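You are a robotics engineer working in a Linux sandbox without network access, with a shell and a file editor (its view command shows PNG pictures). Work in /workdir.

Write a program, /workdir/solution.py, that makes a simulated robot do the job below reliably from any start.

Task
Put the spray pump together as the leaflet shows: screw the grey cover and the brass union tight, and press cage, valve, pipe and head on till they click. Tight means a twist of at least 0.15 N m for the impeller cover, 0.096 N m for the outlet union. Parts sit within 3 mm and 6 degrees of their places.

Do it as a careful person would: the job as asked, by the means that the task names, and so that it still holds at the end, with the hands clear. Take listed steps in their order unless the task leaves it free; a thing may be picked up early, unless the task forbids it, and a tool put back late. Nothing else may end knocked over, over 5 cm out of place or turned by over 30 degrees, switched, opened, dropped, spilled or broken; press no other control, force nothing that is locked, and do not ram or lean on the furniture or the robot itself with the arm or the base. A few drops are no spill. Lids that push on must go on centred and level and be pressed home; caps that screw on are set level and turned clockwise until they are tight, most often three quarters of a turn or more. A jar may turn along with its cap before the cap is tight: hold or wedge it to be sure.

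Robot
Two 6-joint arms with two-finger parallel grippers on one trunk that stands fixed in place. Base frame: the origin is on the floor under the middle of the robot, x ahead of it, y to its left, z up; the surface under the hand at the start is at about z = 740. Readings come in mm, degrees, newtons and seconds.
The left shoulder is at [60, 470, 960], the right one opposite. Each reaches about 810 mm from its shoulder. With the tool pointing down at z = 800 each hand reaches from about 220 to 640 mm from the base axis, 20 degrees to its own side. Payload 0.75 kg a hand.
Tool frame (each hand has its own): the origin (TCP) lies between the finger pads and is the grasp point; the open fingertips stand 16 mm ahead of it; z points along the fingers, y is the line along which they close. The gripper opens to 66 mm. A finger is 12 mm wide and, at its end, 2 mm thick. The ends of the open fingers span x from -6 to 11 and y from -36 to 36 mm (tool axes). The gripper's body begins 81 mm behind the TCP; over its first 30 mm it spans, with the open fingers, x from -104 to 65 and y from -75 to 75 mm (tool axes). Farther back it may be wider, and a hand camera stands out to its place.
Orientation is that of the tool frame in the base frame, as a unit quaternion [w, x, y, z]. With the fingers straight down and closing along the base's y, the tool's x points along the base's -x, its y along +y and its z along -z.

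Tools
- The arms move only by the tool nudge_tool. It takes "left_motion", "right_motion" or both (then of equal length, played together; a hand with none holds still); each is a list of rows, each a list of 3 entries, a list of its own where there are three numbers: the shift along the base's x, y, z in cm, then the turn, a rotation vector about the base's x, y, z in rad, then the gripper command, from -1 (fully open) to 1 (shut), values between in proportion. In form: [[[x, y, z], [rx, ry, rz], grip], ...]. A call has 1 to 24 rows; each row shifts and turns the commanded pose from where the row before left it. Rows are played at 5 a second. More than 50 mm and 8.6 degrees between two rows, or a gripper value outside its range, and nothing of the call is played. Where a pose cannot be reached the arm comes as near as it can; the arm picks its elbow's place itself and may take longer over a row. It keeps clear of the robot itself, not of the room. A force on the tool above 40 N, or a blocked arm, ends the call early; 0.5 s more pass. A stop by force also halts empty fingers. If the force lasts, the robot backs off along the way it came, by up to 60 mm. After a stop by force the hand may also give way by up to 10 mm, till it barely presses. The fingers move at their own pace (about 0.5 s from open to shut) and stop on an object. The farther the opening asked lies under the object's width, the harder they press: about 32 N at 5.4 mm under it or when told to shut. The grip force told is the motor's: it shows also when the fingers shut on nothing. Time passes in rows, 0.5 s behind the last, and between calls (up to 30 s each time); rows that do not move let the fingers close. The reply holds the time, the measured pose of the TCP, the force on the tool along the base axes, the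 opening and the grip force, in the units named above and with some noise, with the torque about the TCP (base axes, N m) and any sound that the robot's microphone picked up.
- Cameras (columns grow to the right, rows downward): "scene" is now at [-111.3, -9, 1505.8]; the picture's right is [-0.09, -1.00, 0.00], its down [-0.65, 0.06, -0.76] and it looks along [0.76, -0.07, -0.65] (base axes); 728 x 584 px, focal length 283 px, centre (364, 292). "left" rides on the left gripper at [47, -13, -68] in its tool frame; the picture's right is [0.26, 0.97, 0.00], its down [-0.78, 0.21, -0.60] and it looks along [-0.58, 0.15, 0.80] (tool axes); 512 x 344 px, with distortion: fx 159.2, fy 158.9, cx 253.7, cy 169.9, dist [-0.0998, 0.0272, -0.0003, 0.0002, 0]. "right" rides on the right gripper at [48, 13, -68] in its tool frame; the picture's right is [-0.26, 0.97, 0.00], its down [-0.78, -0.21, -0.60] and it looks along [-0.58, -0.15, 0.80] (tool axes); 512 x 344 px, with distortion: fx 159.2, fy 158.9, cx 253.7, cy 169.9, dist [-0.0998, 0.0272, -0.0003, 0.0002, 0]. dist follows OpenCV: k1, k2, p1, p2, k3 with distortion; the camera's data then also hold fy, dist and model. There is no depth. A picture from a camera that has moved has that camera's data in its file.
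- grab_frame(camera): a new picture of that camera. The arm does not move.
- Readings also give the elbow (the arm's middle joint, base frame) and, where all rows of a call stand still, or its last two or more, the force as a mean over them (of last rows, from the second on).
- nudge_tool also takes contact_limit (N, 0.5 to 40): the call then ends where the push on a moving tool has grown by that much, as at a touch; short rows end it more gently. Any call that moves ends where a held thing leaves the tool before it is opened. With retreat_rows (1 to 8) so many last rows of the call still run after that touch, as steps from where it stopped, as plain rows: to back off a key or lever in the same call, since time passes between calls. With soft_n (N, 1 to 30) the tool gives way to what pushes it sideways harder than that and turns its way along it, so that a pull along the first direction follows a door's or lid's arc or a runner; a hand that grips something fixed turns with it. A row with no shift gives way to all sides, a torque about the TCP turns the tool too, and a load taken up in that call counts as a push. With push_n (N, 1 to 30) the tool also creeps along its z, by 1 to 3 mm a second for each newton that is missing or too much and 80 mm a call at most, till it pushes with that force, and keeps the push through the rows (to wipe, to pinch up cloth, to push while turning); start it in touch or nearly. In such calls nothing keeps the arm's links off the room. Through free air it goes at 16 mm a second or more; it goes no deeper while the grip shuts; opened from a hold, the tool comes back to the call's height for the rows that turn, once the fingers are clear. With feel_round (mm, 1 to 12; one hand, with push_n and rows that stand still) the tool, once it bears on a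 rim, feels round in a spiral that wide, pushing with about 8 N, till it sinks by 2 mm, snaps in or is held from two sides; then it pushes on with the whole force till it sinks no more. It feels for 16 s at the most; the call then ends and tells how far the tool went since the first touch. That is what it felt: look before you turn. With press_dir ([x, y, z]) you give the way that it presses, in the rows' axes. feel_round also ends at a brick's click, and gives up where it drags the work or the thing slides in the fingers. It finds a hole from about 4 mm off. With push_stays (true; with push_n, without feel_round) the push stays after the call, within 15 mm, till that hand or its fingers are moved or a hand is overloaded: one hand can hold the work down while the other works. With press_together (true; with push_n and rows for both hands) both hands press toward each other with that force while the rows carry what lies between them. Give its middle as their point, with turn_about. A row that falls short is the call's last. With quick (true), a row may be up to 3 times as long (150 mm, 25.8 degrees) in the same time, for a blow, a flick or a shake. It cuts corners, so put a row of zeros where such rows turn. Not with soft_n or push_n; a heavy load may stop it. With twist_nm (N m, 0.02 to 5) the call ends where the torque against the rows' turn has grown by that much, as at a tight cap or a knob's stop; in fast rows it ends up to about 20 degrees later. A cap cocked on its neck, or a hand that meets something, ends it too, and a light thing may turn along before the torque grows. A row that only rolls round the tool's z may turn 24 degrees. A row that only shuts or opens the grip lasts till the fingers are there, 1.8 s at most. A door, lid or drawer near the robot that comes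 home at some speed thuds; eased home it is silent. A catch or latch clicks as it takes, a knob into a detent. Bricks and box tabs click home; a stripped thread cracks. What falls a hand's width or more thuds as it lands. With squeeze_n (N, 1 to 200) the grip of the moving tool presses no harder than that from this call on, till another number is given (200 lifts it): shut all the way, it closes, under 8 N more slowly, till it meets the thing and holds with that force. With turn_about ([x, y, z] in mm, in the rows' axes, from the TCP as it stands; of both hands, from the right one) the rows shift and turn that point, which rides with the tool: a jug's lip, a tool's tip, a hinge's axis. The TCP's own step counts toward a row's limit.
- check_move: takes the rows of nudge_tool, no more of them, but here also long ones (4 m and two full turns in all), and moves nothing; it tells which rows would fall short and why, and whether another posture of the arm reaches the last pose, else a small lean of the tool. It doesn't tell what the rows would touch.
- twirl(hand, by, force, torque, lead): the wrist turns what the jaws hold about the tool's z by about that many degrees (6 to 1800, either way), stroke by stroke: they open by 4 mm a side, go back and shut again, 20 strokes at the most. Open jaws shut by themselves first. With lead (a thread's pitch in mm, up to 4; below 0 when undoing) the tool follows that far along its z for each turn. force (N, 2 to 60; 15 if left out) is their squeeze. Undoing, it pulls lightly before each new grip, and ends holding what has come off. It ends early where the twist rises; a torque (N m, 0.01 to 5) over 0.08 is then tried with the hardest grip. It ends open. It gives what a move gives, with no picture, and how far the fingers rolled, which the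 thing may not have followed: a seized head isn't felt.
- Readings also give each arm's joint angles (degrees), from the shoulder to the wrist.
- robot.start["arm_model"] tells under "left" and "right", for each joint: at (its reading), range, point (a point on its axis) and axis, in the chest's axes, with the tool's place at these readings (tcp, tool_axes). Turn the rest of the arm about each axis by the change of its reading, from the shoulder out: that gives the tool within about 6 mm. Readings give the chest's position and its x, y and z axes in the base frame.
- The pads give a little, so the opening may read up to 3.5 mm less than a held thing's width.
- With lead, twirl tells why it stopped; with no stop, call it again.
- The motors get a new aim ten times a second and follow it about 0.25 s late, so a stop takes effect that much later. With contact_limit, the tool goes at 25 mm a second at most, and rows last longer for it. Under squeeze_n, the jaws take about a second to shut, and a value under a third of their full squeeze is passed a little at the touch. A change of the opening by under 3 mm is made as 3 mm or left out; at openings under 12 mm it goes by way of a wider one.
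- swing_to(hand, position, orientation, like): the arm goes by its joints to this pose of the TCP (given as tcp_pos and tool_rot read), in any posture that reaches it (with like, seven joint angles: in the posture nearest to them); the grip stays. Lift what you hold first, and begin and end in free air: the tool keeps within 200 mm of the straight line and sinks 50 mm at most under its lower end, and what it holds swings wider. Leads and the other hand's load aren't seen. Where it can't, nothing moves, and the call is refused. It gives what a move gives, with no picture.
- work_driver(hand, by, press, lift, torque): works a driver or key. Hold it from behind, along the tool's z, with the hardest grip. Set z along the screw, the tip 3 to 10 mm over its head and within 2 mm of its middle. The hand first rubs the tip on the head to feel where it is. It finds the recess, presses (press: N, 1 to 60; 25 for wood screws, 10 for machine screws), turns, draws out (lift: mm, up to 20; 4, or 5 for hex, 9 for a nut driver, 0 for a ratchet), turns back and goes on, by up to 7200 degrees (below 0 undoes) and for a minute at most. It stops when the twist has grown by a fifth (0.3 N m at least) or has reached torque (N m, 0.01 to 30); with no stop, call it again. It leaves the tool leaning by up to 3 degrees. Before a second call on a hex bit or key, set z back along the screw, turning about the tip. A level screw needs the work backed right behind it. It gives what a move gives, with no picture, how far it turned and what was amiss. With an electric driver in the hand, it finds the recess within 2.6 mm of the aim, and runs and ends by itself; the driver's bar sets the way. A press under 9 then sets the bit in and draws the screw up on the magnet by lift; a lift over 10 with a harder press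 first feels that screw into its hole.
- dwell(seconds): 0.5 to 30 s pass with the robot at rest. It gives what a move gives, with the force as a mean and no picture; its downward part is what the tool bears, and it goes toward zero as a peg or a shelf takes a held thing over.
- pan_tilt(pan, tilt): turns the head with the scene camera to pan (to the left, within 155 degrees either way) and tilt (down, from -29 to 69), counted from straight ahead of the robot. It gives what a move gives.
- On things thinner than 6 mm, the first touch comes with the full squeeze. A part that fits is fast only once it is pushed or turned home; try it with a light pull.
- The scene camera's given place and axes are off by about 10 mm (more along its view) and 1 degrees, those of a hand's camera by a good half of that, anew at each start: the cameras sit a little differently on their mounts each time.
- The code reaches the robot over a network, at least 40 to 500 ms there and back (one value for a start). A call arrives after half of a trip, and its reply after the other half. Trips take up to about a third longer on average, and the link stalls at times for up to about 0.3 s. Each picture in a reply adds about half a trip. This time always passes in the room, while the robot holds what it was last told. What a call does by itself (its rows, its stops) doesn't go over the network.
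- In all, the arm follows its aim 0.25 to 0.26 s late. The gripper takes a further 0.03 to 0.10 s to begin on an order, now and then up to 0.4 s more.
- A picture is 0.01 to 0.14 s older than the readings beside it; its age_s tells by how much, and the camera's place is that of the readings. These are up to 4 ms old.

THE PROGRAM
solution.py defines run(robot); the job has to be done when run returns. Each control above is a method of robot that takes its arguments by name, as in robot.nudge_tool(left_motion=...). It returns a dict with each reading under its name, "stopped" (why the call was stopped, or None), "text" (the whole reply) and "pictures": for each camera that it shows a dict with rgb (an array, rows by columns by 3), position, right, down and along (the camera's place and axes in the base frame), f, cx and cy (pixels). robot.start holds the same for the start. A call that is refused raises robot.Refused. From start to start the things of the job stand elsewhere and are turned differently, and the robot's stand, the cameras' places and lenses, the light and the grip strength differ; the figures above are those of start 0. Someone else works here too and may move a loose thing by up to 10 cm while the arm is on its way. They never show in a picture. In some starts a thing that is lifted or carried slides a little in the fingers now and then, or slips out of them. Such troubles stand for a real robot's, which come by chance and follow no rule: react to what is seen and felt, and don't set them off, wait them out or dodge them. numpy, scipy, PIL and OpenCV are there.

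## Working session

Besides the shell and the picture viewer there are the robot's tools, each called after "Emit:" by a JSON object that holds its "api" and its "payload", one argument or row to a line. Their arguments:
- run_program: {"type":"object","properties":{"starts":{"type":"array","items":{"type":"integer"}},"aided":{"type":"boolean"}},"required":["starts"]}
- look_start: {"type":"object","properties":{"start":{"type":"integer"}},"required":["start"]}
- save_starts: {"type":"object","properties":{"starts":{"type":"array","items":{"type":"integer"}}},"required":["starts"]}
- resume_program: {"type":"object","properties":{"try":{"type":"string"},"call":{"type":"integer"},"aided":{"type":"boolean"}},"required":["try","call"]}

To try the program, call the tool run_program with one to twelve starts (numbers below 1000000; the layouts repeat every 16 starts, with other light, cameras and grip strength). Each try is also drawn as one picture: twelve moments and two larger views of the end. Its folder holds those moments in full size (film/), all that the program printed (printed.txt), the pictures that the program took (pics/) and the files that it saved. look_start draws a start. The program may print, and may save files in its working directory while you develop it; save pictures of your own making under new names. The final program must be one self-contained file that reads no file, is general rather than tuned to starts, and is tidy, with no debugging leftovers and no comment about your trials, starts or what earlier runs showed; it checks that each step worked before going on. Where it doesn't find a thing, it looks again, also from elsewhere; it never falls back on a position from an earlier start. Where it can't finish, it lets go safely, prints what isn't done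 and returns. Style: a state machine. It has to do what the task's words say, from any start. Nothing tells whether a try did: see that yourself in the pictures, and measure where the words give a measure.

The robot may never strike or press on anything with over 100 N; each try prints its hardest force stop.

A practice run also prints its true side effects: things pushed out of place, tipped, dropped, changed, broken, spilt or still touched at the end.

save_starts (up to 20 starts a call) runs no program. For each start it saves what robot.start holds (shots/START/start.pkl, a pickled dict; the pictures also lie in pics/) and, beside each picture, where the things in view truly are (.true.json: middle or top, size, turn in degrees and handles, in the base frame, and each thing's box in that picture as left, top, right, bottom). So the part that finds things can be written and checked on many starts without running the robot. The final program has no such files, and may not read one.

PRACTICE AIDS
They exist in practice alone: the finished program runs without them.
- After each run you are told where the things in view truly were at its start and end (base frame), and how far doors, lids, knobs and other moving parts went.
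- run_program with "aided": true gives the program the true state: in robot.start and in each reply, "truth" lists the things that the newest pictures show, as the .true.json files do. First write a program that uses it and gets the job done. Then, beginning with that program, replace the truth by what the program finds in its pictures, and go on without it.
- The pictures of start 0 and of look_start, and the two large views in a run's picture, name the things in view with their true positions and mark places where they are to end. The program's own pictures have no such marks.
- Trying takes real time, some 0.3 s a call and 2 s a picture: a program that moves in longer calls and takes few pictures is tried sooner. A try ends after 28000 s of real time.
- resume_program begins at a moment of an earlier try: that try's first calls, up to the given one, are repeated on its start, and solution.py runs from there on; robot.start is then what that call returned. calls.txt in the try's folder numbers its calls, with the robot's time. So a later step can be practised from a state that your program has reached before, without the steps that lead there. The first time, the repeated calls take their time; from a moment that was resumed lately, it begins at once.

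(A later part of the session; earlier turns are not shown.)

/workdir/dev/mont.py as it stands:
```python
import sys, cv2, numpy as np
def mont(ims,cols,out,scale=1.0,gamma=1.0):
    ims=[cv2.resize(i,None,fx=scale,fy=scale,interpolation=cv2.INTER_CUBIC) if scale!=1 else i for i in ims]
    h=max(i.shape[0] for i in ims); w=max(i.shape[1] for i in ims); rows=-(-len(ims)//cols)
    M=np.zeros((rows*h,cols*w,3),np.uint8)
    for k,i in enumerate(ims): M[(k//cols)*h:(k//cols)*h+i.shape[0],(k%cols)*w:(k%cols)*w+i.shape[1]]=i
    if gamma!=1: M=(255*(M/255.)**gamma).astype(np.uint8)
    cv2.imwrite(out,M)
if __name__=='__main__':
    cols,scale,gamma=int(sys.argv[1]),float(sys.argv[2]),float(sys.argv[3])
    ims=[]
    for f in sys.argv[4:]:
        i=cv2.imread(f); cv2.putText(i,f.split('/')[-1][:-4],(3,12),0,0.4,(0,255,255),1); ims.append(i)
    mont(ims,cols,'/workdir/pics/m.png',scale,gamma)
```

View /workdir/pics/m.png

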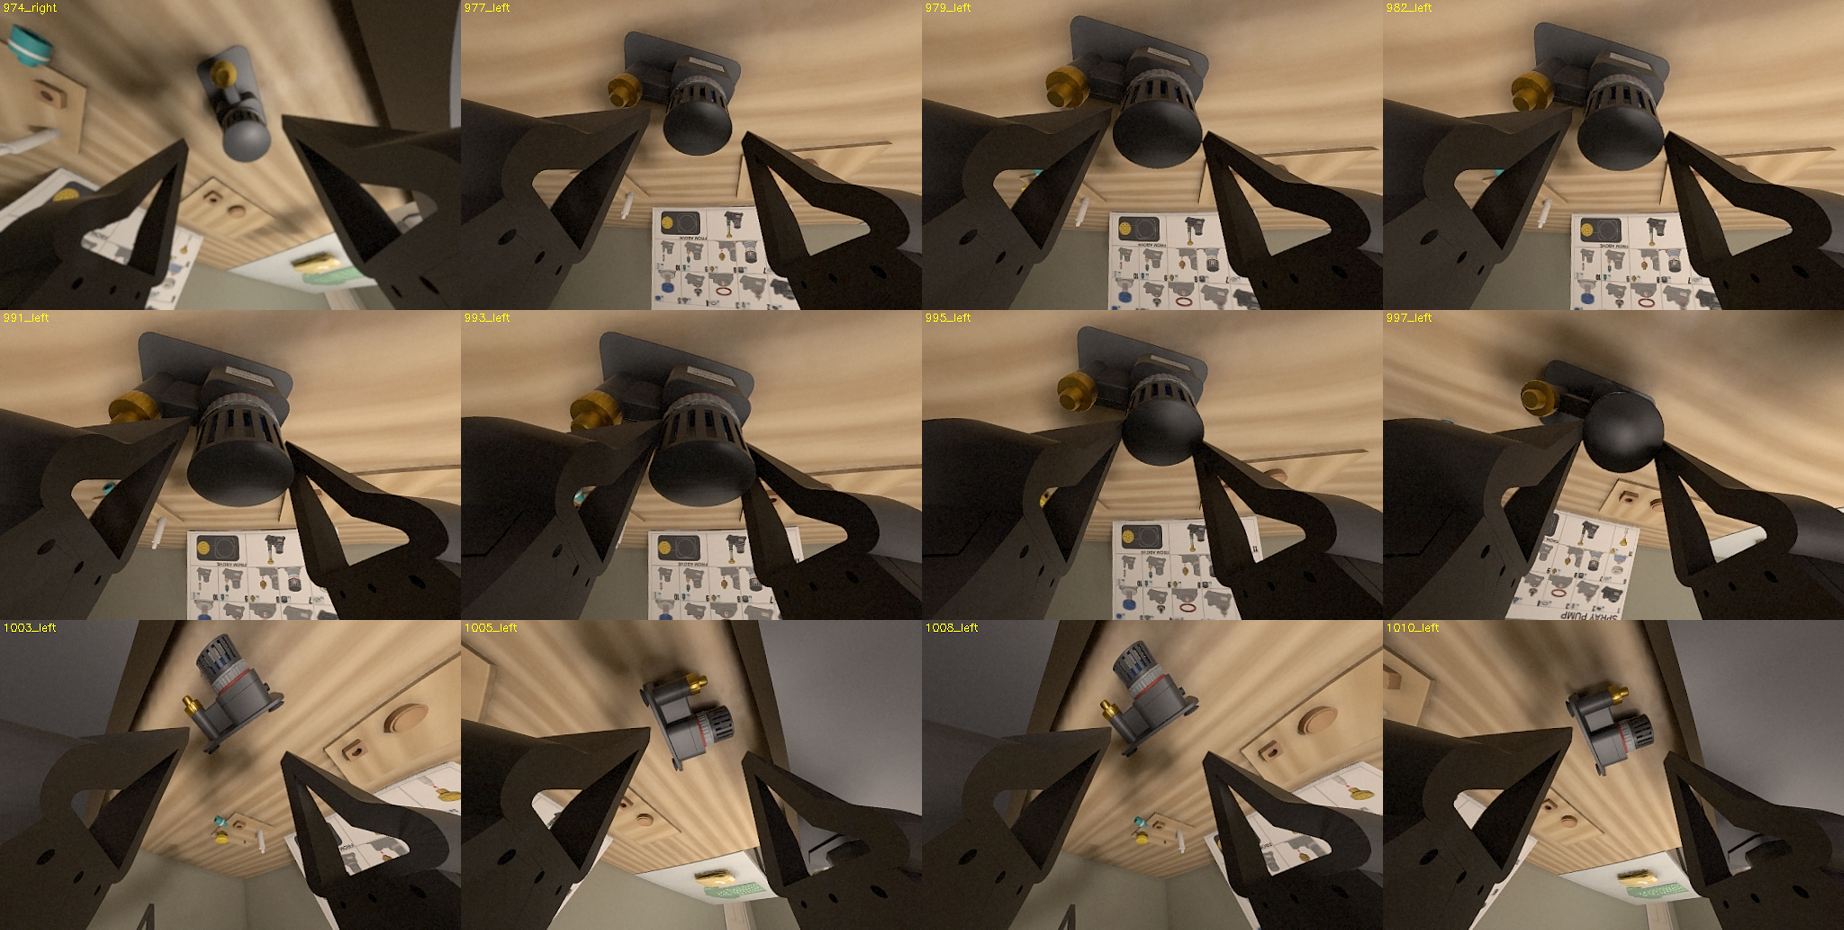

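```bash
cd /workdir && cat runs/091_start197/printed.txt; grep -n "ring" solution.py | grep -iE "Part\(|STEPS|ORDER|\"(blue|white|red)" | head -20; ls runs/091_start197/pics | grep png | sort -n | wc -l; ls runs/091_start197/pics | grep png | sort -n | tr '\n' ' ' | cut -c1-3800
```

```text
impeller: it is no longer where it was
cover: turned by 753 degrees to a twist of 0.54 N m
white ring: it is not to be seen in the hand
white ring: something is in the fingers' way
union: something is in the fingers' way
union: the fingers do not close on it
union: turned by 1096 degrees to a twist of 0.41 N m
valve: it missed its seat
valve: it missed its seat
valve: it missed its seat
valve: it missed its seat
valve: it missed its seat
valve: it missed its seat
valve: it missed its seat
valve: it missed its seat
valve: it does not go in
The pump is put together.
487:    "blue ring": [tube(9.3, 20.7, 0, 12.9)],
488:    "white ring": [tube(9.6, 21.0, 0, 11.2)],
505:         "cover": Look("grey", 0.0, (0, 122)), "blue ring": Look("blue", -0.7, (0,)), "white ring": Look("grey", 0.3, (0,)),
1139:         "blue ring": [Grip(8.5, 41.4, opening=38.2)],
1140:         "white ring": [Grip(7.5, 42, opening=38.5)],
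1154:         "blue ring": Seat(NECK, "cover", 95, 68, 68, None, Shoulder(13, 27)),
1155:         "white ring": Seat(NECK, "cover", 95, 81.5, 81.5, None, Shoulder(11.3, 27)),
1169:            "blue ring": [(0, 0), (45, 0)], "white ring": [(0, 0), (45, 0)], "cage": [(0, 0), (25, 0), (90, 90)],
495
000_left.png 000_right.png 000_scene.png 005_left.png 007_left.png 012_right.png 014_right.png 017_right.png 020_right.png 023_right.png 026_right.png 030_left.png 033_left.png 036_left.png 038_left.png 042_right.png 045_right.png 048_right.png 050_right.png 061_right.png 063_right.png 065_right.png 068_right.png 074_right.png 086_right.png 089_right.png 091_right.png 094_right.png 097_right.png 100_right.png 102_right.png 104_right.png 108_left.png 111_left.png 113_left.png 116_left.png 119_left.png 122_left.png 126_right.png 129_right.png 132_right.png 134_right.png 138_right.png 141_left.png 144_left.png 146_left.png 148_left.png 150_left.png 154_left.png 156_left.png 159_left.png 163_left.png 165_left.png 168_left.png 182_left.png 184_left.png 186_left.png 188_left.png 192_left.png 195_left.png 209_left.png 212_left.png 220_left.png 230_left.png 232_left.png 235_left.png 238_left.png 241_left.png 243_left.png 246_left.png 256_left.png 266_left.png 268_left.png 271_left.png 276_left.png 277_left.png 283_left.png 288_left.png 305_left.png 317_left.png 319_left.png 321_left.png 324_left.png 327_left.png 329_left.png 342_left.png 344_left.png 347_left.png 349_left.png 352_left.png 358_left.png 363_left.png 368_left.png 376_left.png 382_left.png 384_left.png 387_left.png 389_left.png 394_left.png 400_left.png 426_left.png 429_left.png 433_left.png 446_left.png 449_left.png 462_left.png 470_left.png 472_left.png 476_left.png 494_left.png 497_left.png 500_left.png 502_left.png 504_left.png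 506_left.png 516_left.png 519_left.png 521_left.png 523_left.png 527_left.png 532_left.png 537_left.png 542_left.png 553_left.png 566_left.png 568_left.png 570_left.png 572_left.png 575_left.png 577_left.png 579_left.png 581_left.png 583_left.png 585_left.png 598_left.png 602_left.png 604_left.png 606_left.png 608_left.png 612_left.png 614_left.png 616_left.png 619_left.png 621_left.png 634_left.png 636_left.png 638_left.png 641_left.png 643_left.png 654_left.png 659_left.png 662_left.png 664_left.png 667_left.png 670_left.png 672_left.png 675_left.png 681_left.png 688_left.png 690_left.png 692_left.png 695_left.png 697_left.png 699_left.png 708_left.png 710_left.png 712_left.png 714_left.png 717_left.png 719_left.png 724_left.png 728_left.png 731_left.png 746_left.png 765_left.png 767_left.png 770_right.png 773_right.png 775_right.png 778_right.png 781_right.png 783_right.png 794_right.png 796_right.png 799_right.png 801_right.png 802_right.png 804_right.png 805_right.png 808_right.png 810_right.png 812_right.png 816_right.png 833_right.png 839_right.png 843_right.png 845_right.png 848_right.png 859_right.png 861_right.png 863_right.png 865_right.png 867_right.png 869_right.png 872_right.png 884_right.png 886_right.png 888_right.png 891_right.png 894_right.png 897_right.png 904_right.png 911_right.png 917_right.png 919_right.png 921_right.png 923_right.png 928_right.png 930_right.png 947_right.png 950_right.png 955_right.png 970_right.png 980_right.png 983_right.png 987_right.png 1004_right.png 1009_right.png 1013_right.png 1017_right.png 1024_right.png 1027_right.png 1030_right.png 1033_right.png 1036_right.png 1038_right.png 1041_right.png 1043_right.png 1045_right.png 1048_right.png 1050_right.png 1052_right.png 1055_left.png 1057_left.png 1062_left.png 1074_left.png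 1077_left.png 1081_left.png 1092_left.png 1097_left.png 1119_left.png 1121_left.png 1124_left.png 1126_left.png 1128_left.png 1130_left.png 1140_left.png 1142_left.png 1144_left.png 1147_left.png 1153_left.png 1155_left.png 1158_right.png 1161_right.png 1163_right.png 1165_right.png 1167_right.png 1179_right.png 1181_right.png 1183_right.png 1185_right.png 1188_right.png 1198_right.png 1201_right.png 1203_right.png 1205_right.png 1208_right.png 1217_right.png 1219_right.png 1221_ri
```

View /workdir/runs/091_start197/film.png

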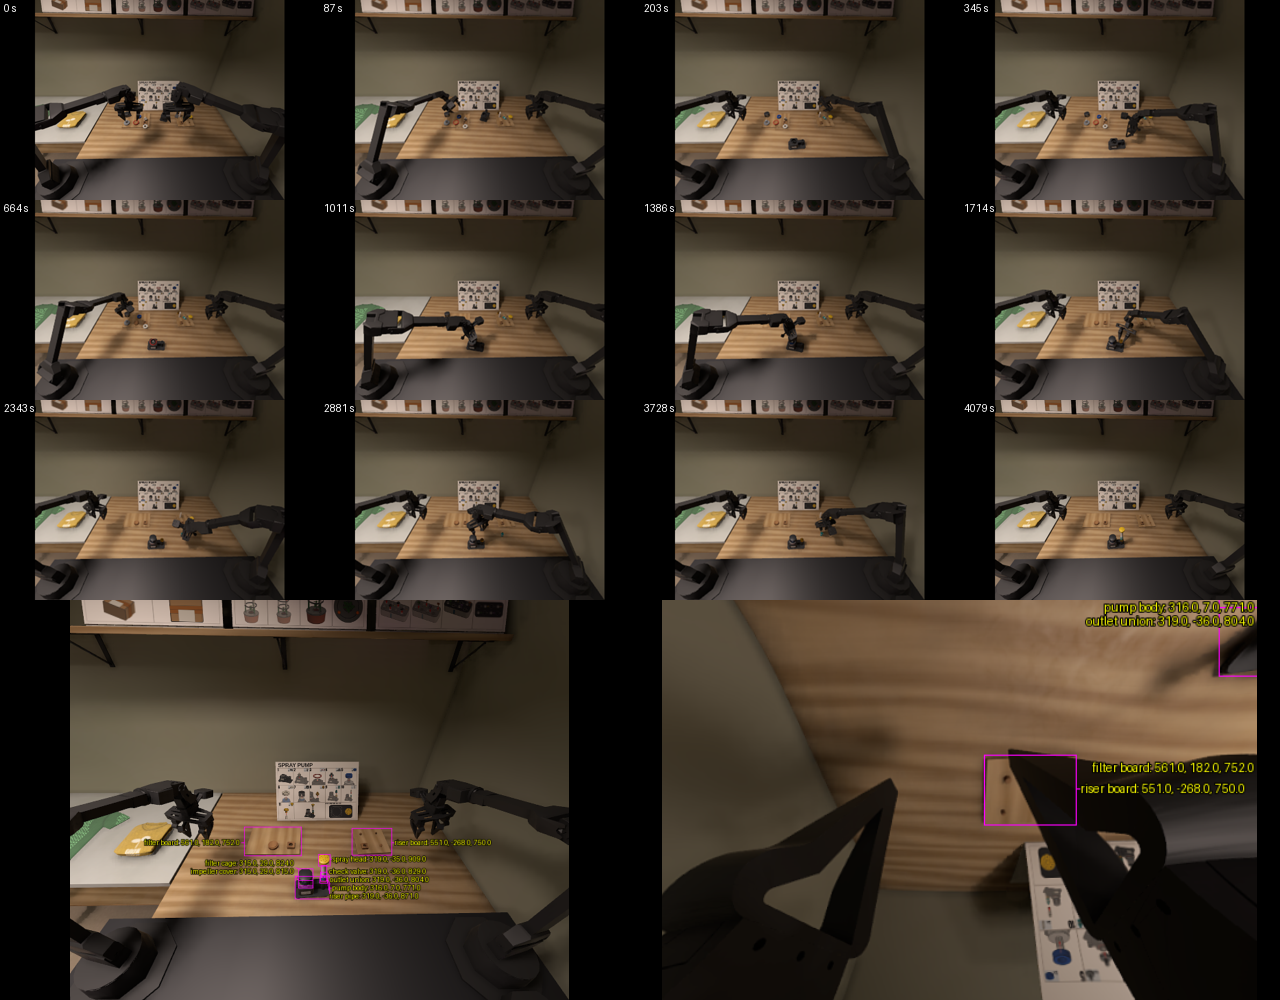

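```bash
cd /workdir && P=runs/091_start197/pics; python3 dev/mont.py 4 0.9 0.6 $P/553_left.png $P/570_left.png $P/654_left.png $P/662_left.png $P/675_left.png $P/681_left.png $P/688_left.png $P/690_left.png $P/717_left.png $P/731_left.png $P/1057_left.png $P/1062_left.png
```

```text
(no output)
```

View /workdir/pics/m.png

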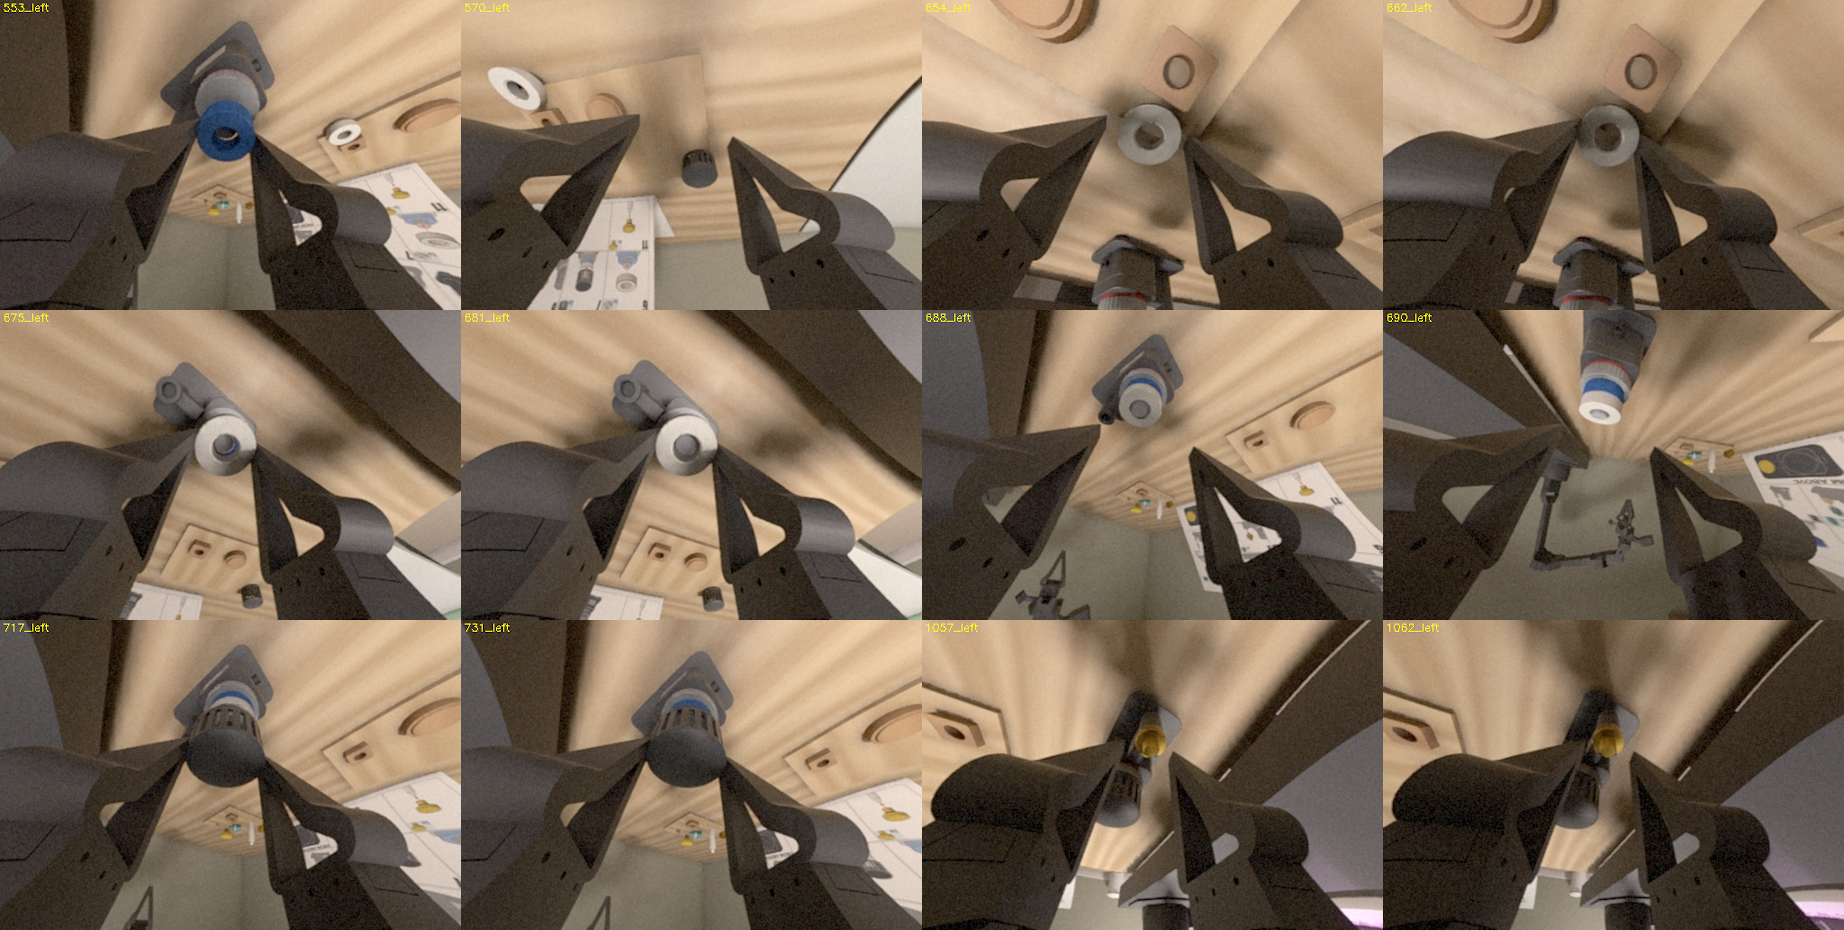

